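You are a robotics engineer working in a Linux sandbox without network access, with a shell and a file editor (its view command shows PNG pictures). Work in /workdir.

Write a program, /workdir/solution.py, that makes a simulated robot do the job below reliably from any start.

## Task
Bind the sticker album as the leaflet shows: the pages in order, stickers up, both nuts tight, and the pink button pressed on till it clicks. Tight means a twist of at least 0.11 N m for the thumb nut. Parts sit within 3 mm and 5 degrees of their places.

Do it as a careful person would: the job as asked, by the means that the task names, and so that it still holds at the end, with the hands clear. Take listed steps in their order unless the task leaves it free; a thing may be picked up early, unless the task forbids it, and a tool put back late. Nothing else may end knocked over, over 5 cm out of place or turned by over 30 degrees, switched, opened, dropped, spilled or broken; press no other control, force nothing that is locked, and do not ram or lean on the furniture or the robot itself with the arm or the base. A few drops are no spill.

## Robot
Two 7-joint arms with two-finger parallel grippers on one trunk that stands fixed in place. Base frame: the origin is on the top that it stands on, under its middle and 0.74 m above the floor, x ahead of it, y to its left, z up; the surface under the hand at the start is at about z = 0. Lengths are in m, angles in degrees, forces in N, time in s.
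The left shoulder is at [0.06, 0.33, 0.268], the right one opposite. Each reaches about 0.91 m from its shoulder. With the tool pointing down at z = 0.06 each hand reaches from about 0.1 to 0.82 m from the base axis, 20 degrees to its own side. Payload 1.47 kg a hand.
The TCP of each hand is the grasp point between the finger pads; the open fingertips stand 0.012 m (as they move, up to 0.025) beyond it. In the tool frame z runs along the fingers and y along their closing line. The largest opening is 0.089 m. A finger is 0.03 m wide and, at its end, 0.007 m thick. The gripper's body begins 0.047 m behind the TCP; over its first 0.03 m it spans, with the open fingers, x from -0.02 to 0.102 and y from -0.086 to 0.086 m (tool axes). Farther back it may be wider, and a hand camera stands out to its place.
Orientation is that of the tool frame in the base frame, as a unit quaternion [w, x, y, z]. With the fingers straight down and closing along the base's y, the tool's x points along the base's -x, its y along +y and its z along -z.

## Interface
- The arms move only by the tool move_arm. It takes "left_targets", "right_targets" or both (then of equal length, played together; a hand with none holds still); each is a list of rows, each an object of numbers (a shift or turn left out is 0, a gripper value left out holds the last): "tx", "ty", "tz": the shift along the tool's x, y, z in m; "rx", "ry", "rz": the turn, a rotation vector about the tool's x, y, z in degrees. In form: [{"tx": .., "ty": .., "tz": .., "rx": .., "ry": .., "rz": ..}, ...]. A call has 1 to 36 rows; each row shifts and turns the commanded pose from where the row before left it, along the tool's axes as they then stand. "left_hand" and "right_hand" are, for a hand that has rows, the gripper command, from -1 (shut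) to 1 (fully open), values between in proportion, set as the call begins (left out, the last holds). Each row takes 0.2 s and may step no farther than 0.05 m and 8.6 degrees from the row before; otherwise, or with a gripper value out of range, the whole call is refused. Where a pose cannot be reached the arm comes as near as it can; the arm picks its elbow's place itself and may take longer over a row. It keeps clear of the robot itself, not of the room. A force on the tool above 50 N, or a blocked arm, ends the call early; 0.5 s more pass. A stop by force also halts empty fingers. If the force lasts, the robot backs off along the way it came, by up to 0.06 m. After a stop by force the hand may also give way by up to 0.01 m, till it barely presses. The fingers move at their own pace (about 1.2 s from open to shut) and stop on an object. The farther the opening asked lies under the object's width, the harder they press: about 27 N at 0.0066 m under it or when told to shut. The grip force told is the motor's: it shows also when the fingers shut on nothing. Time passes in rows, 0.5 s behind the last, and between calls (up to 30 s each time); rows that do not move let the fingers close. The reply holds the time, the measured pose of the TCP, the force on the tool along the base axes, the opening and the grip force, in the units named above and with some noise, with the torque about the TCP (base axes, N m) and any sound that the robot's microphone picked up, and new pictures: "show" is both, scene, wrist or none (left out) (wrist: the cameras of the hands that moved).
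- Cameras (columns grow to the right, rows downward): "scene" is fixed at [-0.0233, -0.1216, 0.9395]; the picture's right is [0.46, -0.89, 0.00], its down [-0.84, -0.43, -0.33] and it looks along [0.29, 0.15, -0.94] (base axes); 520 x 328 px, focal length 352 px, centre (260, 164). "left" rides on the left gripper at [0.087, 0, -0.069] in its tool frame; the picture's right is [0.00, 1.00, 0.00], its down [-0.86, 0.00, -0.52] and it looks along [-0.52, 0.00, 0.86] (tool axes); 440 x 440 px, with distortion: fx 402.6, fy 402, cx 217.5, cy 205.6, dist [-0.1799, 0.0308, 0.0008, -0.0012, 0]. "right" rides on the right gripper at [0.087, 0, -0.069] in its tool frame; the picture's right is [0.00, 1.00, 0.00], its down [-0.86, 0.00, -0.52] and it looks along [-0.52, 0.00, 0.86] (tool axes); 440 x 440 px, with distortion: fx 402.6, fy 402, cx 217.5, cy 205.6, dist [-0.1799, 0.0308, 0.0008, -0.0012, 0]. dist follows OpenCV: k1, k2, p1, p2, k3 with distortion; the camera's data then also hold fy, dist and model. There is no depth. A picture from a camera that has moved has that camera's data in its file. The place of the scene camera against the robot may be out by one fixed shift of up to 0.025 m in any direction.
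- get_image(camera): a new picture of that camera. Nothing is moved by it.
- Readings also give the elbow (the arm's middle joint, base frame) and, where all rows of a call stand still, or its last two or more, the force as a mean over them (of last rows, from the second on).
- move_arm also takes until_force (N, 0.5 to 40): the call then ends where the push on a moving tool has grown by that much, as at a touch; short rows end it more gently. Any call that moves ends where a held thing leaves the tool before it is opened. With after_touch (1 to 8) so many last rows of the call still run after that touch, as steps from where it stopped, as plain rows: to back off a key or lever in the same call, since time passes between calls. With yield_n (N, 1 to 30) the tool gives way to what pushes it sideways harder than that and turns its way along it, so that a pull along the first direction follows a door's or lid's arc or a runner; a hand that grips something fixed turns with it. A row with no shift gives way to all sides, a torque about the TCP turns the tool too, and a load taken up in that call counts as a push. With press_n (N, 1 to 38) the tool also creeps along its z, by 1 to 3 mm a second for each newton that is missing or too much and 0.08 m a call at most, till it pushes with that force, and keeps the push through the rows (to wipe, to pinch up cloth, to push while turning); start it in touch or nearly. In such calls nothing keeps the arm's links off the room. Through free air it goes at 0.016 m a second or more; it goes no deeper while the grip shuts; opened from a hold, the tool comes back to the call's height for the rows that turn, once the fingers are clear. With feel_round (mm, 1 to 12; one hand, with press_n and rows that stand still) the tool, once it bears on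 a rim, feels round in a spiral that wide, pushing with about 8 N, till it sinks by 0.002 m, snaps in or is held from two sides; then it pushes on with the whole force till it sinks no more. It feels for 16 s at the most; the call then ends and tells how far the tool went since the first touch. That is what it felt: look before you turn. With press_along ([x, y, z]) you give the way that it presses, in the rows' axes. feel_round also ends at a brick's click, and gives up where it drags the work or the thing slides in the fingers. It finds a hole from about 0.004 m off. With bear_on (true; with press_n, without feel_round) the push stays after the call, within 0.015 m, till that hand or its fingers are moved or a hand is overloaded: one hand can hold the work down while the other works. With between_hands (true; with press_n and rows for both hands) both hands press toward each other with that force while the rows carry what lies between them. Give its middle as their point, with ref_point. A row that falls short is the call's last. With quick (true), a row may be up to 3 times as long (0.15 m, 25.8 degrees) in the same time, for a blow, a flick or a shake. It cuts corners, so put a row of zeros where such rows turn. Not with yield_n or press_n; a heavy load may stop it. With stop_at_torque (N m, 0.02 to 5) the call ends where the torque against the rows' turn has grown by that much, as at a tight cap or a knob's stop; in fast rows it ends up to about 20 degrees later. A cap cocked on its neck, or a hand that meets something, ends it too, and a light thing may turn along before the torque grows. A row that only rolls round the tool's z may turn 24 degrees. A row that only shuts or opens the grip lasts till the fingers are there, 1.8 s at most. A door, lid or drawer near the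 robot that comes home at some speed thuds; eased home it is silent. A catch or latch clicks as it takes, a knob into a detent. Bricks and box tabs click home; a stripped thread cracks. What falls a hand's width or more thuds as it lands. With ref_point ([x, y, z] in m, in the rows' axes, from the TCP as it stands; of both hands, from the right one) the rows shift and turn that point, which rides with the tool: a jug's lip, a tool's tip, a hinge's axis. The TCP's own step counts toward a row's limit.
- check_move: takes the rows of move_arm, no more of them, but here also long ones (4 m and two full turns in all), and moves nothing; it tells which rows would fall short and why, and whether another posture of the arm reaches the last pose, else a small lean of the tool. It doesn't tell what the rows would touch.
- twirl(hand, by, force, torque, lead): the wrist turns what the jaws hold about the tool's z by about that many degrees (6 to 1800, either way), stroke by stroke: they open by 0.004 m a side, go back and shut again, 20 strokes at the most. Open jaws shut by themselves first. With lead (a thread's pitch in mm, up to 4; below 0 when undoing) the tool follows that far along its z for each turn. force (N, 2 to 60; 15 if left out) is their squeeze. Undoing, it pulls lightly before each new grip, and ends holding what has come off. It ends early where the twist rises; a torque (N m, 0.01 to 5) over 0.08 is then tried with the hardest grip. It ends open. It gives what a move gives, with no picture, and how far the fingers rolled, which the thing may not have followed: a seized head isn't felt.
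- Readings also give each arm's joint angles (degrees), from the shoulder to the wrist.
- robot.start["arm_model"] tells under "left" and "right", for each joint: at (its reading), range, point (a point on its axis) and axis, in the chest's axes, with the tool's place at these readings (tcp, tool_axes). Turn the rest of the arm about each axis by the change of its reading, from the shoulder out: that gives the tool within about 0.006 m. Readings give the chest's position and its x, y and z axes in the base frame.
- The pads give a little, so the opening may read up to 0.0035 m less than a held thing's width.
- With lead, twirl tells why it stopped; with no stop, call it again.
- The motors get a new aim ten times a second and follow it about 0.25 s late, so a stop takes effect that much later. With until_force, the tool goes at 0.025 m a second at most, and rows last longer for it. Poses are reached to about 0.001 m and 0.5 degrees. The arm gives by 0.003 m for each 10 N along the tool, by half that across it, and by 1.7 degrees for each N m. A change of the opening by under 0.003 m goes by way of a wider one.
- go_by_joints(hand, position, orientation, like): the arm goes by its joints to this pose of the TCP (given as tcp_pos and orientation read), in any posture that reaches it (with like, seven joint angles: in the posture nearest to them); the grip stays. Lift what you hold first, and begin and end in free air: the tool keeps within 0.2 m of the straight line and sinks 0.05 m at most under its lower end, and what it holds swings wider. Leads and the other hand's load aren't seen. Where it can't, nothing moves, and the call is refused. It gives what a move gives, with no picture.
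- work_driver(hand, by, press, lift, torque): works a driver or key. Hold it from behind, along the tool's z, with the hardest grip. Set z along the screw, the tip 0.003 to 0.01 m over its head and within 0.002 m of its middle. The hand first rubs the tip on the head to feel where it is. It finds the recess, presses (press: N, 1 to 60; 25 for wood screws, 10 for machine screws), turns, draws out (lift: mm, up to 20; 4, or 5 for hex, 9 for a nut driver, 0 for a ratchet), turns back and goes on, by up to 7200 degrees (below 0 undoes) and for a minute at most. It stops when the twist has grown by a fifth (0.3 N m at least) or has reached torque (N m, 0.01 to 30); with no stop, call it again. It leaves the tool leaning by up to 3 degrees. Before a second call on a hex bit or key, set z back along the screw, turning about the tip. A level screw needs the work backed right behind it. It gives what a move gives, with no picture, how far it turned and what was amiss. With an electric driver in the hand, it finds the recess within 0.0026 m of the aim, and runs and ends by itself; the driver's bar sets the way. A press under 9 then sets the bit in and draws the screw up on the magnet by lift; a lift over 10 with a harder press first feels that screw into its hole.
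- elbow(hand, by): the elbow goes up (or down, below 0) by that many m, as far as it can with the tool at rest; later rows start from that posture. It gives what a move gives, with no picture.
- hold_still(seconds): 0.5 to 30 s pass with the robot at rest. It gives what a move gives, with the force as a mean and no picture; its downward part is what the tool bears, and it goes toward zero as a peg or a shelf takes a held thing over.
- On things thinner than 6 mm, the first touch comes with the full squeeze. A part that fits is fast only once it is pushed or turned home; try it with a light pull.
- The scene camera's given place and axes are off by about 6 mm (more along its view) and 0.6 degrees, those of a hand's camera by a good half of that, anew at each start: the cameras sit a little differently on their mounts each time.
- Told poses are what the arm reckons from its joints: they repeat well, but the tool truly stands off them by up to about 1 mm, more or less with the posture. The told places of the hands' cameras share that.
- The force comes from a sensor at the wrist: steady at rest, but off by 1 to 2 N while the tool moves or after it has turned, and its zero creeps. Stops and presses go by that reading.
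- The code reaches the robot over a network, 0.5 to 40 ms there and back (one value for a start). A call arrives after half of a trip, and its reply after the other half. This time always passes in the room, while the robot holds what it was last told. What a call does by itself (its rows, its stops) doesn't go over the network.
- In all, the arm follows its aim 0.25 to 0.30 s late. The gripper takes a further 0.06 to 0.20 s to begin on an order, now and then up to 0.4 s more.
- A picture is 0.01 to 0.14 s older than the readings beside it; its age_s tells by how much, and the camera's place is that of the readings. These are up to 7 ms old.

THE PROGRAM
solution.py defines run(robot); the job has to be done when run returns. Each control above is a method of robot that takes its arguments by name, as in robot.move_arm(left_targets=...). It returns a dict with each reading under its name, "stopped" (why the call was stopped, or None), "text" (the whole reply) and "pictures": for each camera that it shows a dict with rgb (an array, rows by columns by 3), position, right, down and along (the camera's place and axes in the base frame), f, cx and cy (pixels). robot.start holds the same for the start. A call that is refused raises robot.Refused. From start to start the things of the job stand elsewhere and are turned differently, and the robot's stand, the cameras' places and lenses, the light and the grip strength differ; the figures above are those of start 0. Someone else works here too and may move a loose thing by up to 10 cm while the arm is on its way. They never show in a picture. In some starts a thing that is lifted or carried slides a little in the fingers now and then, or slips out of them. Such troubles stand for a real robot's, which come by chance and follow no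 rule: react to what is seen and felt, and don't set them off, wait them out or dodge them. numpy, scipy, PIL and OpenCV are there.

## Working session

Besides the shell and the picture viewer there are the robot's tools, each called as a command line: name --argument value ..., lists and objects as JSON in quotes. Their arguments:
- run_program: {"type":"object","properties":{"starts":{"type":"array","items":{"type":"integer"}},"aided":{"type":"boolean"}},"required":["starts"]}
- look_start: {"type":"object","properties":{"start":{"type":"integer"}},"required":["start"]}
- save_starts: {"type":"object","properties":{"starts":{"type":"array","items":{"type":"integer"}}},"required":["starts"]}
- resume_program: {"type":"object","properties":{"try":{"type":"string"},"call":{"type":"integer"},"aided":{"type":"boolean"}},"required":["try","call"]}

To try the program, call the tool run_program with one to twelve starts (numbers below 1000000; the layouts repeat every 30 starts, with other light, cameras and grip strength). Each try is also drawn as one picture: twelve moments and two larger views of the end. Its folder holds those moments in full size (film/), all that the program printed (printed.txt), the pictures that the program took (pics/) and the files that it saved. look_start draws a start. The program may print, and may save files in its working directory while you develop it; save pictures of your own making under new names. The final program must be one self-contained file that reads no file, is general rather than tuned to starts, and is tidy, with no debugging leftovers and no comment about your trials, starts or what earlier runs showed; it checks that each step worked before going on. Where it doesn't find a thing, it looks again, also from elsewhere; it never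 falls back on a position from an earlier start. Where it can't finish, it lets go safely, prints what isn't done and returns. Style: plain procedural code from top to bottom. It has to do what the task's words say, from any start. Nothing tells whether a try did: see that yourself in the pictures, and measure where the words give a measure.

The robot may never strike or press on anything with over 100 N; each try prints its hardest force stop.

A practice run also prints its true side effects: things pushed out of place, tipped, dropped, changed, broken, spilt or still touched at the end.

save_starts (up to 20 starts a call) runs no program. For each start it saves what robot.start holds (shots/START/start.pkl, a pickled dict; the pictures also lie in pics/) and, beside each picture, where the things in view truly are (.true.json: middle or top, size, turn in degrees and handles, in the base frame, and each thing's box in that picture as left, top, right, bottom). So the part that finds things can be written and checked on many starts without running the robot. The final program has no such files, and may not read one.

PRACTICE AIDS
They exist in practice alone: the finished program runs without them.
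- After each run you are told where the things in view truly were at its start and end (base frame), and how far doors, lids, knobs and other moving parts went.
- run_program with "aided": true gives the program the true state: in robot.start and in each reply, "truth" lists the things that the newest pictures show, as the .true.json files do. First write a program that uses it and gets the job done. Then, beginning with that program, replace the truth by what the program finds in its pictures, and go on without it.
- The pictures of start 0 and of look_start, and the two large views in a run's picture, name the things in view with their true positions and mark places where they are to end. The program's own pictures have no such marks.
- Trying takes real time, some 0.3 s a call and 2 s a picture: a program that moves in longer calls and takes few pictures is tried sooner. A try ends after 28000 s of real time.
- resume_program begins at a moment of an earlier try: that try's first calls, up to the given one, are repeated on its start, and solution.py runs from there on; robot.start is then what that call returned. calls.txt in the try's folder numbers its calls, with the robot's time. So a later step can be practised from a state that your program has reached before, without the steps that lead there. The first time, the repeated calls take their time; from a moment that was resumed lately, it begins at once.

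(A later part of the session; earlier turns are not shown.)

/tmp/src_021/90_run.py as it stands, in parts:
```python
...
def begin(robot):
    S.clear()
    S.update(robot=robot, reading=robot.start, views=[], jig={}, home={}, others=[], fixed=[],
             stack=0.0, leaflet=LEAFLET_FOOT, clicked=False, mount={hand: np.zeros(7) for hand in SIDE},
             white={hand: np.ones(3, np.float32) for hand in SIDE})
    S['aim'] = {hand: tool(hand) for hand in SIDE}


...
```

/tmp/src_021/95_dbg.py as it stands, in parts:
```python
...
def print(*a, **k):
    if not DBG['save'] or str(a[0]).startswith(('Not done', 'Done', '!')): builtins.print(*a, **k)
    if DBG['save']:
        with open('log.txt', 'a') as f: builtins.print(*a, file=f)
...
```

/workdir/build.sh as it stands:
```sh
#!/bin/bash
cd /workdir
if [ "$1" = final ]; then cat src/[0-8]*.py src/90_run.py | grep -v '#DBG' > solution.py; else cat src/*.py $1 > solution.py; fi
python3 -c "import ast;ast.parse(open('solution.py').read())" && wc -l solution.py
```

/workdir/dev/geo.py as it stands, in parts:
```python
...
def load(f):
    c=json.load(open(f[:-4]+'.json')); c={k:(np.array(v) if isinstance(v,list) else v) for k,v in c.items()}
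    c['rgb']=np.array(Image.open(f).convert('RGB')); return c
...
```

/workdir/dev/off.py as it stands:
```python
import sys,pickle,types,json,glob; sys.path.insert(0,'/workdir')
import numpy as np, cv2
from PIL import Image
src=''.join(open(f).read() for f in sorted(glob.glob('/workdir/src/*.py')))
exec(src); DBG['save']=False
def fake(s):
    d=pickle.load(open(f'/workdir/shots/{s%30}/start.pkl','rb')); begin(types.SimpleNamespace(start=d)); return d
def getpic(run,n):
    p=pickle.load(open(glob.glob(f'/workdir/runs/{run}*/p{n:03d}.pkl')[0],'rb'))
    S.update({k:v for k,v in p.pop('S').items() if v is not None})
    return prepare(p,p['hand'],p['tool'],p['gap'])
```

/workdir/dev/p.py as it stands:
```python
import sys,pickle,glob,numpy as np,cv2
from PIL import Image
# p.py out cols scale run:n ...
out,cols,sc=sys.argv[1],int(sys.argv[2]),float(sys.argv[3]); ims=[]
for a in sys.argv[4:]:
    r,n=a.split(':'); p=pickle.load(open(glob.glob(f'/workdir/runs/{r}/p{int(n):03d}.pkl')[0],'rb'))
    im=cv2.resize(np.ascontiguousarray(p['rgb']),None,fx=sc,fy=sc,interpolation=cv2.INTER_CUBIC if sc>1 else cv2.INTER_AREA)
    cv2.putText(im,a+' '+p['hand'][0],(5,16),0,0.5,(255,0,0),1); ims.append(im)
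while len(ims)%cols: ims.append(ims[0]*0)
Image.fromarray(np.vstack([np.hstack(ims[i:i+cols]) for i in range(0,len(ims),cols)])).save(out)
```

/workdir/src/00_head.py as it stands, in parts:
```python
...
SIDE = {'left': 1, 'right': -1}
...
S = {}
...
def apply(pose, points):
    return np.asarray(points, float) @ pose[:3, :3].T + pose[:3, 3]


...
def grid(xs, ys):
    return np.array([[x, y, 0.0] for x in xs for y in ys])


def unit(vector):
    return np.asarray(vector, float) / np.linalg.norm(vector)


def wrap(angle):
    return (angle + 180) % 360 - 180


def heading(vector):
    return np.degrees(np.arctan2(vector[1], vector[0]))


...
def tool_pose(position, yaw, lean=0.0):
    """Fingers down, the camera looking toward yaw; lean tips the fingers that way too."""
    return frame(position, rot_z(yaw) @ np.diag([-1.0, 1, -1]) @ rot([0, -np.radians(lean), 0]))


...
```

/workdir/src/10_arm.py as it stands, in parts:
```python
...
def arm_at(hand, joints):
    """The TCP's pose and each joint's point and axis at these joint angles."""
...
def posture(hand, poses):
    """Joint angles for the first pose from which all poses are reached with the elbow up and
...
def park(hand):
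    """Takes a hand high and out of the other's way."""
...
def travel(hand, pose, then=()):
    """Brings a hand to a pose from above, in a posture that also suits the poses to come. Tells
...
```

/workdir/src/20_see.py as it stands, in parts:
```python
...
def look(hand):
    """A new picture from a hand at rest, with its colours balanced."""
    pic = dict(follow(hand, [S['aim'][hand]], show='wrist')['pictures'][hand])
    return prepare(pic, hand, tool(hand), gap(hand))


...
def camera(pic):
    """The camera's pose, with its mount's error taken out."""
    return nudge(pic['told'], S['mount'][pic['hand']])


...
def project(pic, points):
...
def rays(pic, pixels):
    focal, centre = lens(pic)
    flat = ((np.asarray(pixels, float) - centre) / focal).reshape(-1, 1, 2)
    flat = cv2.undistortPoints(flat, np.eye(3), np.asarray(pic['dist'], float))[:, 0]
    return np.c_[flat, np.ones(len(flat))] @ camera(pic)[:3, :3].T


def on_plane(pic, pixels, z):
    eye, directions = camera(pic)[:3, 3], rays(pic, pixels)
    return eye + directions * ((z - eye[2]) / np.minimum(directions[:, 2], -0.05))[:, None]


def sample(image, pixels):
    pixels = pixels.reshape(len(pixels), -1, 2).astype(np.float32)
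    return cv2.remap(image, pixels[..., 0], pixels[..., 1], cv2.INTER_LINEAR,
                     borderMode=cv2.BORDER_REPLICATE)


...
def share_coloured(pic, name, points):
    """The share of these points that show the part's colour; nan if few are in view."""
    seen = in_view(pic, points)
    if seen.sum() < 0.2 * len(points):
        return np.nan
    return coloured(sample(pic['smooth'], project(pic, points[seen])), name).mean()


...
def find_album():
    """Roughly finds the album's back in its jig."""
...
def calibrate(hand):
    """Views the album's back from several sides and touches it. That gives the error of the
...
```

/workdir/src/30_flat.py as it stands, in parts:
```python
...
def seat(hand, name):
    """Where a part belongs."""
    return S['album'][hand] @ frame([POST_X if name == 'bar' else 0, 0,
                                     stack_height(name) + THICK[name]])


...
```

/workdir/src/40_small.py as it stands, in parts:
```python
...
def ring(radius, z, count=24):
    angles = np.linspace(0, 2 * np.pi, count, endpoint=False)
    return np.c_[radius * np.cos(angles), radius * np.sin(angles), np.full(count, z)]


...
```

View /workdir/out/a.png

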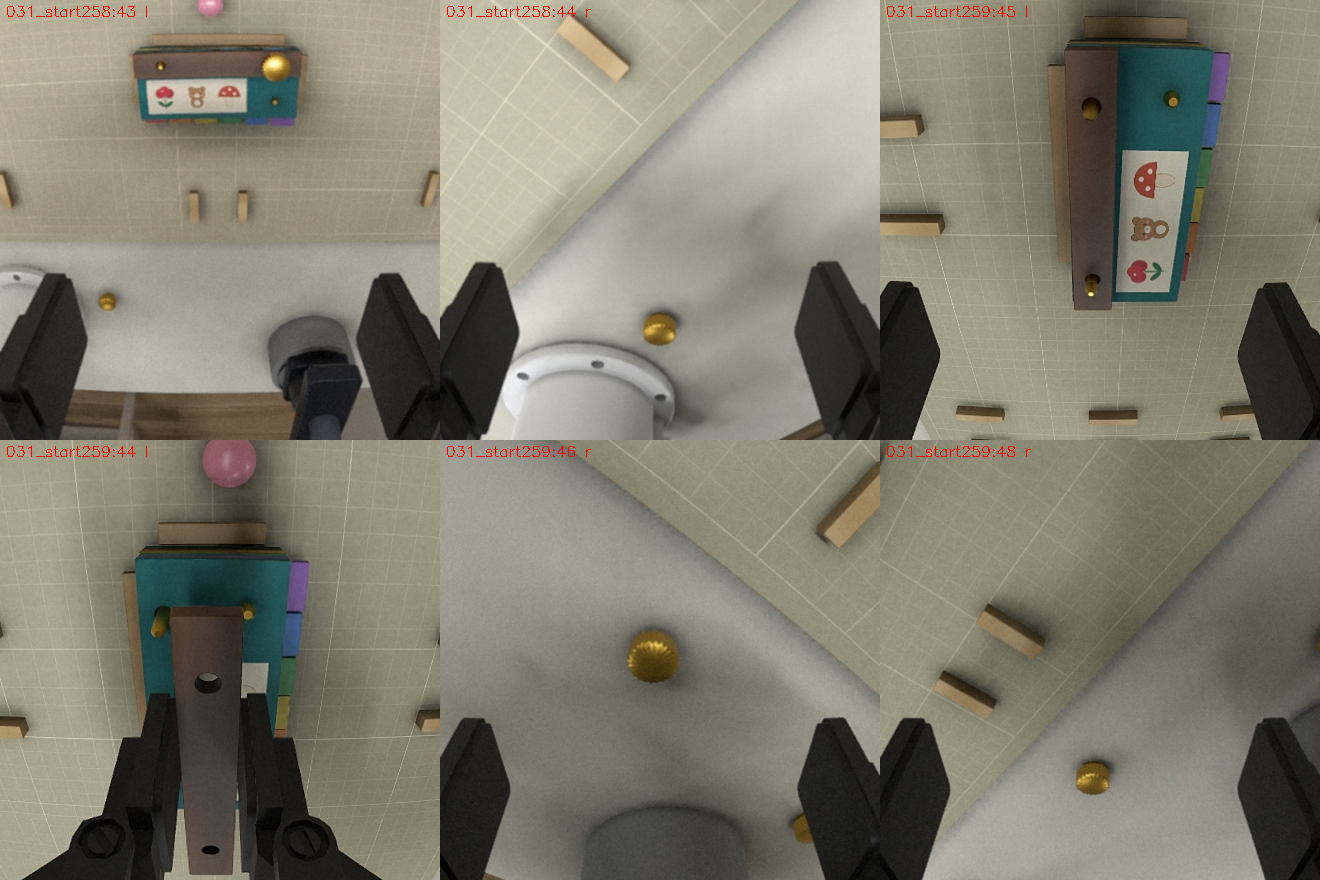

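```bash
cd /workdir; cat > /tmp/a.py <<'EOF'
exec(open('/workdir/dev/off.py').read())
# pictures that show the trunk's foot
L=[]
for f in sorted(glob.glob('/workdir/runs/03[01]*/p*.pkl')):
    p=pickle.load(open(f,'rb')); c=np.array(p['position']); R=np.array([p['right'],p['down'],p['along']])
    q=R@(np.array([0.03,0,0.06])-c)
    if q[2]>0.05 and abs(q[0]/q[2])<0.42 and -0.45<q[1]/q[2]<0.35: L.append((round(q[2],2),f.split('/')[-2],int(f[-7:-4]),round(heading(p['along'])),(c*1000).round()))
for l in sorted(L)[:25]: print(*l)
EOF
python3 /tmp/a.py
```

```text
(no output)
```

```bash
cd /workdir; cat > dev/x6.py <<'EOF'


def run(robot):
    begin(robot)
    find_album()
    calibrate('left')
    for pos, yaw, lean in (([0.25, 0.0, 0.2], 180, 15), ([0.27, 0.02, 0.12], 180, 35), ([0.2, -0.12, 0.2], 140, 10), ([0.2, 0.1, 0.25], -150, 0), ([0.3, 0.1, 0.3], 150, 35)):
        ok = travel('left', tool_pose(pos, yaw, lean))
        print('!', ok, pos)
        look('left')
    park('left')
    for pos, yaw, lean in (([0.3, 0.1, 0.2], 135, 30), ([0.3, 0.15, 0.35], 140, 45), ([0.2, 0.1, 0.25], 110, 15)):
        ok = travel('right', tool_pose(pos, yaw, lean))
        print('!', ok, pos)
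        look('right')
    print('!', robot.check_move(right_targets=[dict(tx=-0.15)])['text'])
EOF
./build.sh dev/x6.py
```

```text
1663 solution.py
```

run_program --starts '[19]' --aided true

```text
start 19: the program ran to its end; ended at 56 s after 38 calls; force stops 0; side effects: none; picture: runs/032_start19/film.png
truly, at the start (base frame, m): sticker page middle [0.322, -0.164, 0.018], turned -90.0 degrees; sticker page middle [0.421, 0.286, 0.018], turned -90.0 degrees; sticker page middle [0.222, -0.164, 0.018], turned -90.0 degrees; sticker page middle [0.221, 0.286, 0.018], turned -90.0 degrees; sticker page middle [0.422, -0.164, 0.018], turned -90.0 degrees; sticker page middle [0.321, 0.286, 0.018], turned -90.0 degrees; album cover middle [0.432, 0.061, 0.021], turned -90.0 degrees; spine bar middle [0.207, 0.061, 0.02], turned -90.0 degrees; thumb nut middle [0.118, 0.098, 0.007], turned 119.0 degrees; press button middle [0.316, -0.03, 0.015], turned 125.0 degrees; sticker album leaflet middle [0.609, 0.031, 0.133], turned -94.0 degrees; album back middle [0.322, 0.061, 0.027], turned -90.0 degrees; cream project board middle [0.322, 0.061, 0.009], turned -90.0 degrees
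truly, at the end (base frame, m): sticker page middle [0.322, -0.164, 0.018], turned -90.0 degrees; sticker page middle [0.421, 0.286, 0.018], turned -90.0 degrees; sticker page middle [0.222, -0.164, 0.018], turned -90.0 degrees; sticker page middle [0.221, 0.286, 0.018], turned -90.0 degrees; sticker page middle [0.422, -0.164, 0.018], turned -90.0 degrees; sticker page middle [0.321, 0.286, 0.018], turned -90.0 degrees; album cover middle [0.432, 0.061, 0.021], turned -90.0 degrees; spine bar middle [0.207, 0.061, 0.02], turned -90.0 degrees; thumb nut middle [0.118, 0.098, 0.007], turned 119.0 degrees; press button middle [0.316, -0.03, 0.015], turned 125.0 degrees; album back middle [0.322, 0.061, 0.027], turned -90.0 degrees; cream project board middle [0.322, 0.061, 0.009], turned -90.0 degrees; sticker album leaflet middle [0.609, 0.031, 0.133], turned -94.0 degrees
! True [0.25, 0.0, 0.2]
! True [0.27, 0.02, 0.12]
! True [0.2, -0.12, 0.2]
! True [0.2, 0.1, 0.25]
! True [0.3, 0.1, 0.3]
! True [0.3, 0.1, 0.2]
! True [0.3, 0.15, 0.35]
! True [0.2, 0.1, 0.25]
! right hand would fall short: row 1 (row 1: the arm would meet the other arm; short by 0.035 m and 0.0 degrees; no clear posture reaches the last pose from here)
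```

```bash
cd /workdir; python3 dev/p.py out/a.png 3 1 $(for i in 7 8 9 10 12 13; do echo 032_start19:$i; done)
```

```text
(no output)
```

View /workdir/out/a.png

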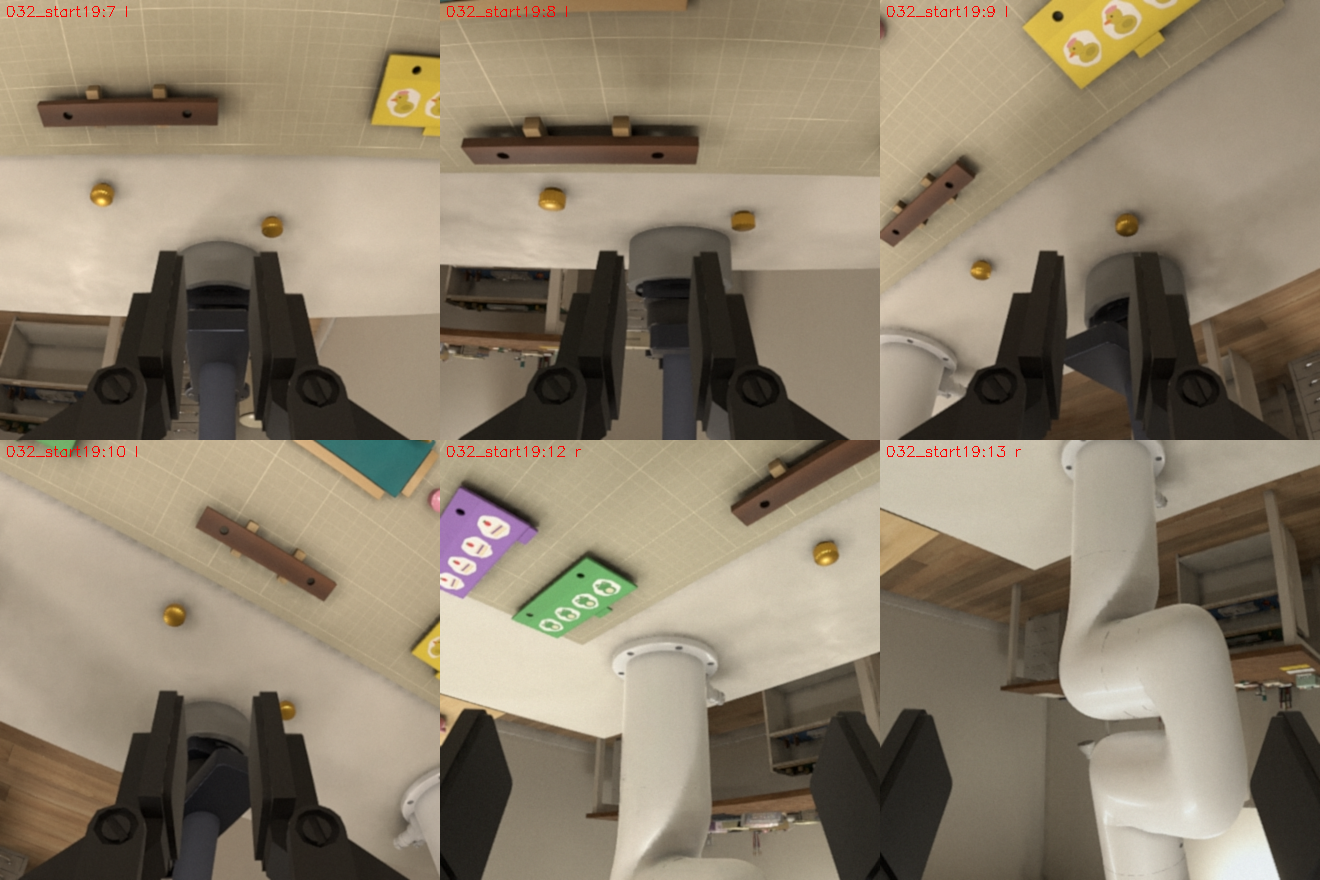

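```bash
cd /workdir; cat > /tmp/a.py <<'EOF'
exec(open('/workdir/dev/off.py').read())
fake(19)
P={n:getpic('032_start19',n) for n in (7,8,9,10,12,13)}
def pl(n,px,z=0): return on_plane(P[n],[px],z)[0]
pts=[pl(7,(218,241)),pl(7,(185,250)),pl(7,(250,250)),pl(8,(240,226)),pl(8,(195,234)),pl(8,(285,234)),pl(9,(250,252)),pl(9,(212,270)),pl(9,(298,270)),pl(10,(205,261)),pl(10,(240,275))]
pts=np.array(pts); print((pts*1000).round())
r=least_squares(lambda x:np.linalg.norm(pts[:,:2]-x[:2],axis=1)-x[2],[0,0,0.04]).x; print(r)
def tri(*obs):
    A=[];b=[]
    for n,px in obs:
        d=unit(rays(P[n],[px])[0]); M=np.eye(3)-np.outer(d,d); A.append(M); b.append(M@camera(P[n])[:3,3])
    return (np.linalg.lstsq(np.vstack(A),np.concatenate(b),rcond=None)[0]*1000).round()
ims=[]
for n in (7,8,9,10):
    im=cv2.resize(P[n]['rgb'][200:440,100:340],None,fx=2.5,fy=2.5,interpolation=cv2.INTER_CUBIC); im=(255*(im/255.)**0.55).astype(np.uint8)
    for z,col in ((0,(255,0,0)),(0.04,(0,255,0)),(0.08,(0,255,255))):
        for q in project(P[n],ring(r[2],z,36)+[r[0],r[1],0]): cv2.circle(im,tuple(((q-[100,200])*2.5).round().astype(int).tolist()),2,col,-1)
    ims.append(im)
Image.fromarray(np.vstack([np.hstack(ims[:2]),np.hstack(ims[2:])])).save('/workdir/out/a.png')
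EOF
python3 /tmp/a.py
```

```text
[[ 47.   0.   0.]
 [ 33.  33.   0.]
 [ 33. -32.   0.]
 [ 46.   1.   0.]
 [ 24.  43.   0.]
 [ 25. -42.   0.]
 [ 41. -25.   0.]
 [ 44.  19.   0.]
 [-11. -46.   0.]
 [ 41.  26.   0.]
 [ 43. -15.   0.]]
[-0.    0.    0.05]
```

View /workdir/out/a.png

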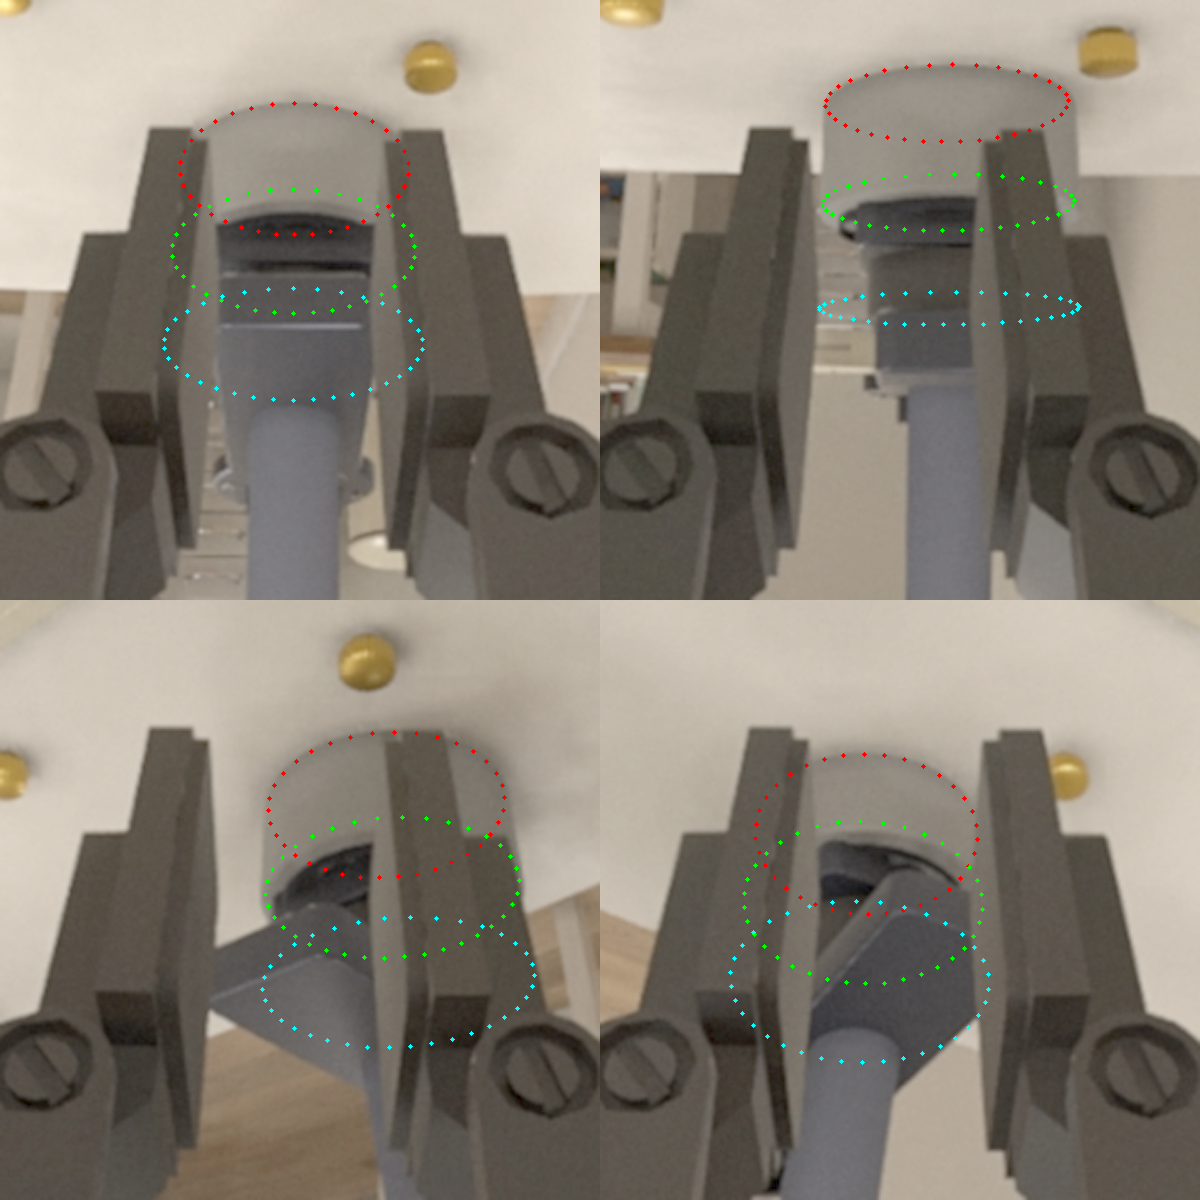

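```bash
cd /workdir; cat >> /tmp/a.py <<'EOF'
f=lambda x,y:(100+(x%600)/2.5,200+(y%600)/2.5)
print('plate corner +y top',tri((7,f(219,326)),(9,f(213,997)),(8,f(877,372))))
print('plate corner -y top',tri((7,f(364,326)),(9,f(325,953)),(10,f(905,912))))
print('plate corner -y low',tri((7,f(364,273)),(9,f(320,903)),(10,f(893,872))))
print('pole front',tri((7,f(295,403)),(10,f(855,1030))))
EOF
python3 /tmp/a.py | tail -4; grep -n "^  \.\(2[0-9]\|3[0-9]\) .*park" runs/032_start19/log.txt | cut -c1-150; grep -h "swing<park" runs/031_start258/log.txt | tail -2 | cut -c1-150; python3 - <<'EOF'
exec(open('/workdir/dev/off.py').read())
fake(18)
for hand,y in (('left',0.51),('left',0.34),('left',0.41),('right',-0.34),('right',-0.49)):
    p=tool_pose([0.45,y,0.38],90*SIDE[hand]); j=posture(hand,[p]); print(hand,y,j.round(), arm_at(hand,j)[1][[1,2,3]].round(3).tolist(), arm_at(hand,j)[2][1].round(2))
EOF
```

```text
plate corner +y top [ 69.  24. 105.]
plate corner -y top [43. -6. 86.]
plate corner -y low [41. -5. 65.]
pole front [-2.  1. 99.]
54:  .31 47s l swing<park [450.0 460.6 380.0] y90 s0 e [0. 0. 0.] F [0.5, 0.4, 0.2] g20.2/0 el0.33 J4,7=105,-107 J5,6=-2,88 
  .312 617s l swing<park [450.2 511.9 380.1] y90 s0 e [0.2 0.7 0.1] F [0.3, -0.2, 0.0] g88.7/0 el0.34 J4,7=101,-114 J5,6=-2,88 
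  .313 618s r swing<park [449.9 -340.3 379.6] y-90 s0 e [-0.1 -0.3 -0.4] F [-0.3, 0.0, -0.3] g88.7/0 el-0.33 J4,7=109,-91 J5,6=-0,88 
left 0.51 [ -15.   -9.   -9.  101.   -1.   87. -114.] [[0.06, 0.33, 0.268], [0.017, 0.318, 0.557], [0.064, 0.339, 0.565]] [-0.26  0.97  0.  ]
left 0.34 [ -1. -16.  -0. 109.  -0.  88. -91.] [[0.06, 0.33, 0.268], [-0.022, 0.329, 0.549], [0.029, 0.33, 0.564]] [-0.02  1.    0.  ]
left 0.41 [  -7.  -15.   -4.  107.   -1.   87. -101.] [[0.06, 0.33, 0.268], [-0.014, 0.321, 0.551], [0.036, 0.331, 0.565]] [-0.12  0.99  0.  ]
right -0.34 [ -1. -16.  -0. 109.  -0.  88. -91.] [[0.06, -0.33, 0.268], [-0.022, -0.329, 0.549], [0.029, -0.33, 0.564]] [0.02 1.   0.  ]
right -0.49 [ -13.  -10.   -8.  103.   -1.   87. -111.] [[0.06, -0.33, 0.268], [0.009, -0.318, 0.556], [0.057, -0.337, 0.566]] [0.23 0.97 0.  ]
```

```bash
cd /workdir; grep -B4 "^NOT SEATED \(bar\|purple\)" runs/03[01]*/log.txt | grep -v "^--" | cut -d/ -f2- | sed 's/log.txt-//' | cut -c1-130; echo; grep -h "^SEAT bar" runs/03[01]*/log.txt | cut -c1-80 | sort -k9 | head -40
```

```text
030_start237/  .213 300s r feel<take_flat [206.1 -38.0 50.3] y-89 s0 e [-0.4 -0.5 -0.2] F [0.1, 0.0, -0.3] g28.5/0 el-0.30 J4,7=15
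030_start237/  .214 301s r set_gap<take_flat [206.1 -38.1 50.3] y-89 s0 e [-0.4 -0.6 -0.2] F [-0.1, 0.1, -0.2] g5.1/0 el-0.30 J4,7
030_start237/  .215 302s r set_gap<take_flat [206.1 -38.1 50.2] y-89 s0 e [-0.4 -0.6 -0.3] F [0.0, 0.0, -0.1] g28.5/0 el-0.30 J4,7
030_start237/  .216 304s r rise<take_flat [206.6 -37.6 100.2] y-89 s0 e [ 0.1 -0.1  0.2] F [0.2, -0.1, -0.1] g28.5/0 el-0.33 J4,7=
030_start237/log.txt:NOT SEATED bar
031_start259/  PIC 35
031_start259/POSTS 0.0 0.0  1.00
031_start259/  FIT 35 bar [339.2 61.0 36.1 | -0.6 0.1 0.2] 0.99 146
031_start259/SEAT bar [-0.2 0.4 -0.6 | -0.6 0.1 0.3] 0.99 False True
031_start259/log.txt:NOT SEATED bar
031_start259/  .233 315s l look<measure_flat [342.1 76.8 110.2] y91 s0 e [-0.1  0.4  0.2] F [-0.3, 0.1, -0.1] g88.7/0 el0.31 J4,7=
031_start259/  PIC 37
031_start259/  FIT 37 bar [339.5 64.7 28.4 | 3.3 13.6 0.9] 0.60 146
031_start259/FOUND bar [17.1 4.1 15.7 | 3.2 13.6 1.0] grips [] misses 0
031_start259/log.txt:NOT SEATED bar
031_start259/  PIC 41
031_start259/POSTS 0.4 0.0  1.00
031_start259/  FIT 41 bar [339.9 61.0 35.8 | -0.4 -0.2 -0.2] 0.99 146
031_start259/SEAT bar [0.5 0.4 -0.9 | -0.4 -0.2 -0.1] 0.99 False True
031_start259/log.txt:NOT SEATED bar
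031_start266/  PIC 29
031_start266/POSTS 0.0 0.4  1.00
031_start266/  FIT 29 purple [376.0 284.1 21.5 | -5.0 -0.7 -1.8] 0.83 146
031_start266/SEAT purple [0.0 0.0 0.0 | -0.0 0.0 -0.0] 0.00 False True
031_start266/log.txt:NOT SEATED purple
031_start266/  PIC 38
031_start266/POSTS 0.4 -0.4  1.00
031_start266/  FIT 38 bar [287.3 110.2 20.4 | -2.3 -3.3 2.8] 0.87 67
031_start266/SEAT bar [-102.4 -1.2 -16.3 | -2.3 -3.3 2.8] 0.87 True False
031_start266/log.txt:NOT SEATED bar

SEAT bar [-0.0 -0.4 1.6 | -1.9 0.1 -0.0] 0.90 True True
SEAT bar [0.6 -1.3 0.9 | 0.2 -0.1 -0.0] 0.96 True True
SEAT bar [0.1 0.7 0.1 | -1.0 -0.8 -0.0] 0.97 True True
SEAT bar [0.1 -0.7 1.5 | -2.0 0.1 -0.1] 0.95 True True
SEAT bar [-0.0 -0.7 0.0 | -1.0 0.1 -0.1] 0.96 True True
SEAT bar [0.5 0.4 -0.9 | -0.4 -0.2 -0.1] 0.99 False True
SEAT bar [-0.1 0.1 -0.6 | -0.5 -0.3 -0.1] 0.99 True True
SEAT bar [0.3 -0.2 -0.5 | -0.5 0.4 -0.1] 0.99 True True
SEAT bar [-0.2 -0.1 -0.4 | -0.5 0.1 -0.2] 0.98 True True
SEAT bar [0.1 -0.5 -0.1 | 0.3 -0.4 -0.2] 0.98 True True
SEAT bar [-0.1 -0.2 0.8 | -1.3 0.1 -0.3] 0.99 True True
SEAT bar [-0.3 0.0 -0.2 | -0.7 0.2 -0.3] 0.99 True True
SEAT bar [0.3 0.1 -0.4 | -0.5 -0.6 -0.3] 0.99 True True
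SEAT bar [0.5 0.2 -0.1 | -0.7 1.1 -0.3] 0.99 True True
SEAT bar [-0.1 -1.5 3.6 | -3.1 0.7 0.1] 0.88 True True
SEAT bar [0.1 1.1 0.2 | -0.4 0.0 0.1] 0.88 True True
SEAT bar [-0.9 0.9 -1.7 | 0.2 -0.0 0.1] 0.89 True True
SEAT bar [-0.1 1.6 0.4 | -0.0 -0.0 0.1] 0.92 True True
SEAT bar [-0.5 0.5 -0.4 | 0.1 0.5 0.1] 0.92 True True
SEAT bar [0.1 -1.6 3.4 | -3.1 0.3 0.1] 0.92 True True
SEAT bar [-0.2 -0.8 0.9 | -1.6 0.2 0.1] 0.97 True True
SEAT bar [-0.3 0.1 1.1 | -1.6 0.1 0.1] 0.97 True True
SEAT bar [-0.4 -0.2 1.5 | -1.8 -0.1 0.2] 0.96 True True
SEAT bar [0.4 -0.1 0.2 | -0.9 0.0 0.2] 0.99 True True
SEAT bar [0.5 0.7 -0.1 | -0.9 -0.0 0.2] 0.99 True True
SEAT bar [0.1 -0.6 2.9 | -1.8 -0.1 0.3] 0.95 True True
SEAT bar [0.1 0.5 2.7 | -2.5 -0.7 0.3] 0.95 True True
SEAT bar [-0.2 0.4 -0.6 | -0.6 0.1 0.3] 0.99 False True
SEAT bar [-102.4 -1.2 -16.3 | -2.3 -3.3 2.8] 0.87 True False
```

```bash
cd /workdir; grep -B12 -A9 "^NOT SEATED bar" runs/030_start237/log.txt | grep -v "PIC\|look<" | cut -c1-150; echo; grep -B16 "^NOT SEATED \(purple\|bar\)" runs/031_start266/log.txt | grep -v "PIC\|look<\|FIT\|POSTS" | cut -c1-175; cat > /tmp/a.py <<'EOF'
exec(open('/workdir/dev/off.py').read())
fake(19)
for n in (35,41,45):
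  pic=getpic('031_start259',n); pose=seat('left','bar'); w=0.005
  for nm,b in (('long',grid([w], np.linspace(-0.055, 0.055, 30))),('e-',grid(np.linspace(0, w, 12), [-0.056])),('e+',grid(np.linspace(0, w, 12), [0.056]))):
    P=apply(pose,b); h=cv2.cvtColor(sample(pic['smooth'],project(pic,P))/255,cv2.COLOR_RGB2HSV)[:,0]; h[:,0]=wrap(h[:,0]); print(n,nm,share_coloured(pic,'bar',P),np.percentile(h,[5,50,95],axis=0).T.round(2).tolist(), S['white']['left'])
EOF
python3 /tmp/a.py
```

```text
  .208 294s r rise<travel [321.7 -38.8 150.3] y-90 s0 e [-0.7 -0.9  0.3] F [-0.1, 0.0, -0.2] g89.0/0 el-0.31 J4,7=140,-45 J5,6=4,49 
  .209 295s r swing<travel [204.0 -44.3 149.7] y-90 s0 e [-0.1 -0.7 -0.3] F [0.2, 0.0, 0.2] g89.0/0 el-0.35 J4,7=153,-42 J5,6=20,52 
  .210 296s r travel<find_flat [203.9 -44.0 109.8] y-90 s0 e [-0.2 -0.4 -0.2] F [-0.2, 0.2, 0.2] g89.0/0 el-0.33 J4,7=156,-41 J5,6=19,43 
  FIT 38 bar [206.5 -37.5 34.2 | 7.5 -0.1 0.6] 0.79 146
FOUND bar [-115.9 2.2 20.9 | 7.5 -0.1 0.6] grips [(2, 0), (-15, 0), (19, 0)] misses 0
  .212 298s r take_flat<move_flat [206.2 -37.9 75.1] y-89 s0 e [-0.3 -0.4  0.6] F [0.0, -0.1, 0.3] g30.7/2 el-0.31 J4,7=157,-39 J5,6=16,35 
  .213 300s r feel<take_flat [206.1 -38.0 50.3] y-89 s0 e [-0.4 -0.5 -0.2] F [0.1, 0.0, -0.3] g28.5/0 el-0.30 J4,7=158,-35 J5,6=11,28 
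  .214 301s r set_gap<take_flat [206.1 -38.1 50.3] y-89 s0 e [-0.4 -0.6 -0.2] F [-0.1, 0.1, -0.2] g5.1/0 el-0.30 J4,7=158,-35 J5,6=11,28 
  .215 302s r set_gap<take_flat [206.1 -38.1 50.2] y-89 s0 e [-0.4 -0.6 -0.3] F [0.0, 0.0, -0.1] g28.5/0 el-0.30 J4,7=158,-35 J5,6=11,28 
  .216 304s r rise<take_flat [206.6 -37.6 100.2] y-89 s0 e [ 0.1 -0.1  0.2] F [0.2, -0.1, -0.1] g28.5/0 el-0.33 J4,7=155,-41 J5,6=18,41 
NOT SEATED bar
  .217 305s r rise<park [206.3 -38.2 150.5] y-89 s0 e [-0.2 -0.7  0.5] F [0.2, 0.3, -0.2] g28.5/0 el-0.35 J4,7=152,-42 J5,6=19,52 
  .218 307s r swing<park [450.1 -438.5 379.9] y-90 s0 e [ 0.1  1.1 -0.1] F [0.0, 0.1, 0.0] g28.5/0 el-0.33 J4,7=106,-104 J5,6=-2,87 
  .219 310s l swing<travel [322.1 -175.0 299.3] y90 s0 e [-0.3 -1.  -0.7] F [-0.1, 0.0, -0.3] g89.0/0 el0.22 J4,7=82,-20 J5,6=-11,81 
  .221 314s r set_gap<find_flat [449.8 -439.6 379.6] y-90 s0 e [-0.2 -0.  -0.4] F [0.1, 0.2, -0.1] g88.3/0 el-0.33 J4,7=106,-104 J5,6=-2,87 
  .222 316s l swing<park [449.9 360.7 380.0] y90 s0 e [-0.1  0.3  0. ] F [-0.2, 0.5, -0.1] g89.0/0 el0.33 J4,7=109,-94 J5,6=-0,87 
  .223 318s r swing<travel [205.4 -36.3 149.5] y-90 s0 e [-0.4  0.5 -0.5] F [-0.1, 0.1, -0.5] g88.3/0 el-0.34 J4,7=151,-41 J5,6=19,52 
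  .224 319s r travel<find_flat [205.4 -36.7 109.9] y-90 s0 e [-0.4  0.1 -0.1] F [-0.3, 0.2, -0.5] g88.3/0 el-0.33 J4,7=155,-40 J5,6=18,43 

FOUND purple [2.6 224.6 6.7 | -0.0 -0.0 -0.0] grips [(0, 0), (-17, 0), (17, 0)] misses 0
  .152 217s l take_flat<move_flat [375.3 336.6 54.4] y90 s0 e [0.3 0.5 0.4] F [0.2, 0.3, 0.0] g61.6/0 el0.33 J4,7=160,-90 J5,6=-1,28 
  .153 218s l feel<take_flat [375.7 336.0 33.3] y90 s0 e [ 0.7 -0.1 -0.7] F [-0.1, 0.0, -0.2] g61.6/0 el0.33 J4,7=160,-90 J5,6=-1,23 
  .154 220s l set_gap<take_flat [375.9 336.0 33.6] y90 s0 e [ 0.9 -0.1 -0.4] F [-0.1, -0.1, 0.6] g52.1/28 el0.33 J4,7=160,-90 J5,6=-1,23 
  .155 221s l rise<take_flat [375.6 336.1 43.1] y90 s0 e [ 0.6  0.  -0.5] F [0.1, 0.3, -0.2] g52.1/28 el0.33 J4,7=160,-90 J5,6=-1,26 
  .156 222s l rise<thread_flat [375.3 336.2 76.3] y90 s0 e [ 0.3  0.1 -0.1] F [0.1, -0.1, -0.2] g52.1/0 el0.33 J4,7=160,-90 J5,6=-1,34 
  .157 223s l rise<seat_miss [375.3 336.5 95.3] y90 s0 e [0.3 0.4 0.3] F [-0.1, 0.0, -0.4] g52.1/28 el0.33 J4,7=158,-90 J5,6=-1,38 
  .158 225s l seat_miss<is_seated [373.0 107.1 110.2] y90 s0 e [ 0.3 -0.6  0.2] F [-0.4, 0.1, 0.1] g88.8/0 el0.31 J4,7=144,-56 J5,6=2,41 
SEAT purple [0.0 0.0 0.0 | -0.0 0.0 -0.0] 0.00 False True
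NOT SEATED purple
--
FOUND bar [-114.8 0.0 10.3 | -0.0 0.0 0.0] grips [(0, 0), (-17, 0), (17, 0)] misses 0
  .210 287s l take_flat<move_flat [258.0 112.4 59.5] y90 s0 e [0.1 1.  0.2] F [-0.1, 0.2, 0.3] g28.3/0 el0.33 J4,7=164,-50 J5,6=11,30 
  .211 289s l feel<take_flat [258.3 111.9 38.8] y90 s0 e [ 0.4  0.5 -0.5] F [-0.2, 0.3, -0.4] g28.3/0 el0.31 J4,7=164,-48 J5,6=9,25 
  .212 291s l set_gap<take_flat [258.4 111.8 38.7] y90 s0 e [ 0.5  0.4 -0.6] F [-0.1, 0.0, -0.1] g17.9/28 el0.31 J4,7=164,-48 J5,6=9,25 
  .213 292s l rise<take_flat [257.9 111.9 48.3] y90 s0 e [-0.   0.5 -0.4] F [-0.3, -0.2, -0.2] g17.9/27 el0.32 J4,7=164,-49 J5,6=10,27 
  .214 293s l rise<thread_flat [258.1 111.6 81.9] y90 s0 e [0.2 0.2 0.5] F [0.1, 0.0, -0.3] g17.9/0 el0.34 J4,7=163,-51 J5,6=12,36 
  .215 294s l rise<seat_miss [258.1 111.6 95.3] y90 s0 e [0.2 0.2 0.3] F [-0.2, 0.1, -0.4] g17.9/28 el0.35 J4,7=162,-51 J5,6=12,40 
  .216 296s l seat_miss<is_seated [389.7 112.9 109.7] y90 s0 e [ 0.  -0.2 -0.3] F [-0.1, -0.1, -0.1] g88.8/0 el0.31 J4,7=142,-57 J5,6=1,41 
SEAT bar [-102.4 -1.2 -16.3 | -2.3 -3.3 2.8] 0.87 True False
NOT SEATED bar
35 long 0.9 [[-41.49, 4.06, 11.06], [0.1, 0.2, 0.28], [0.26, 0.27, 0.3]] [1.07 1.04 0.89]
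35 e- 1.0 [[-2.76, 0.99, 4.61], [0.17, 0.19, 0.21], [0.24, 0.26, 0.29]] [1.07 1.04 0.89]
35 e+ 0.08333333333333333 [[-57.74, -44.11, -34.17], [0.1, 0.11, 0.11], [0.29, 0.3, 0.31]] [1.07 1.04 0.89]
41 long 0.8666666666666667 [[-39.95, 2.63, 10.54], [0.1, 0.19, 0.28], [0.27, 0.28, 0.31]] [1.07 1.04 0.89]
41 e- 1.0 [[-5.03, 3.84, 6.99], [0.17, 0.19, 0.2], [0.26, 0.27, 0.3]] [1.07 1.04 0.89]
41 e+ 0.08333333333333333 [[-59.64, -49.55, -36.56], [0.08, 0.09, 0.11], [0.3, 0.32, 0.33]] [1.07 1.04 0.89]
45 long 0.9 [[-37.68, 2.76, 12.54], [0.1, 0.2, 0.29], [0.27, 0.29, 0.31]] [1.07 1.04 0.89]
45 e- 1.0 [[0.23, 1.6, 5.64], [0.16, 0.19, 0.2], [0.26, 0.29, 0.31]] [1.07 1.04 0.89]
45 e+ 0.4166666666666667 [[-61.1, -44.8, -27.19], [0.08, 0.1, 0.13], [0.3, 0.31, 0.32]] [1.07 1.04 0.89]
```

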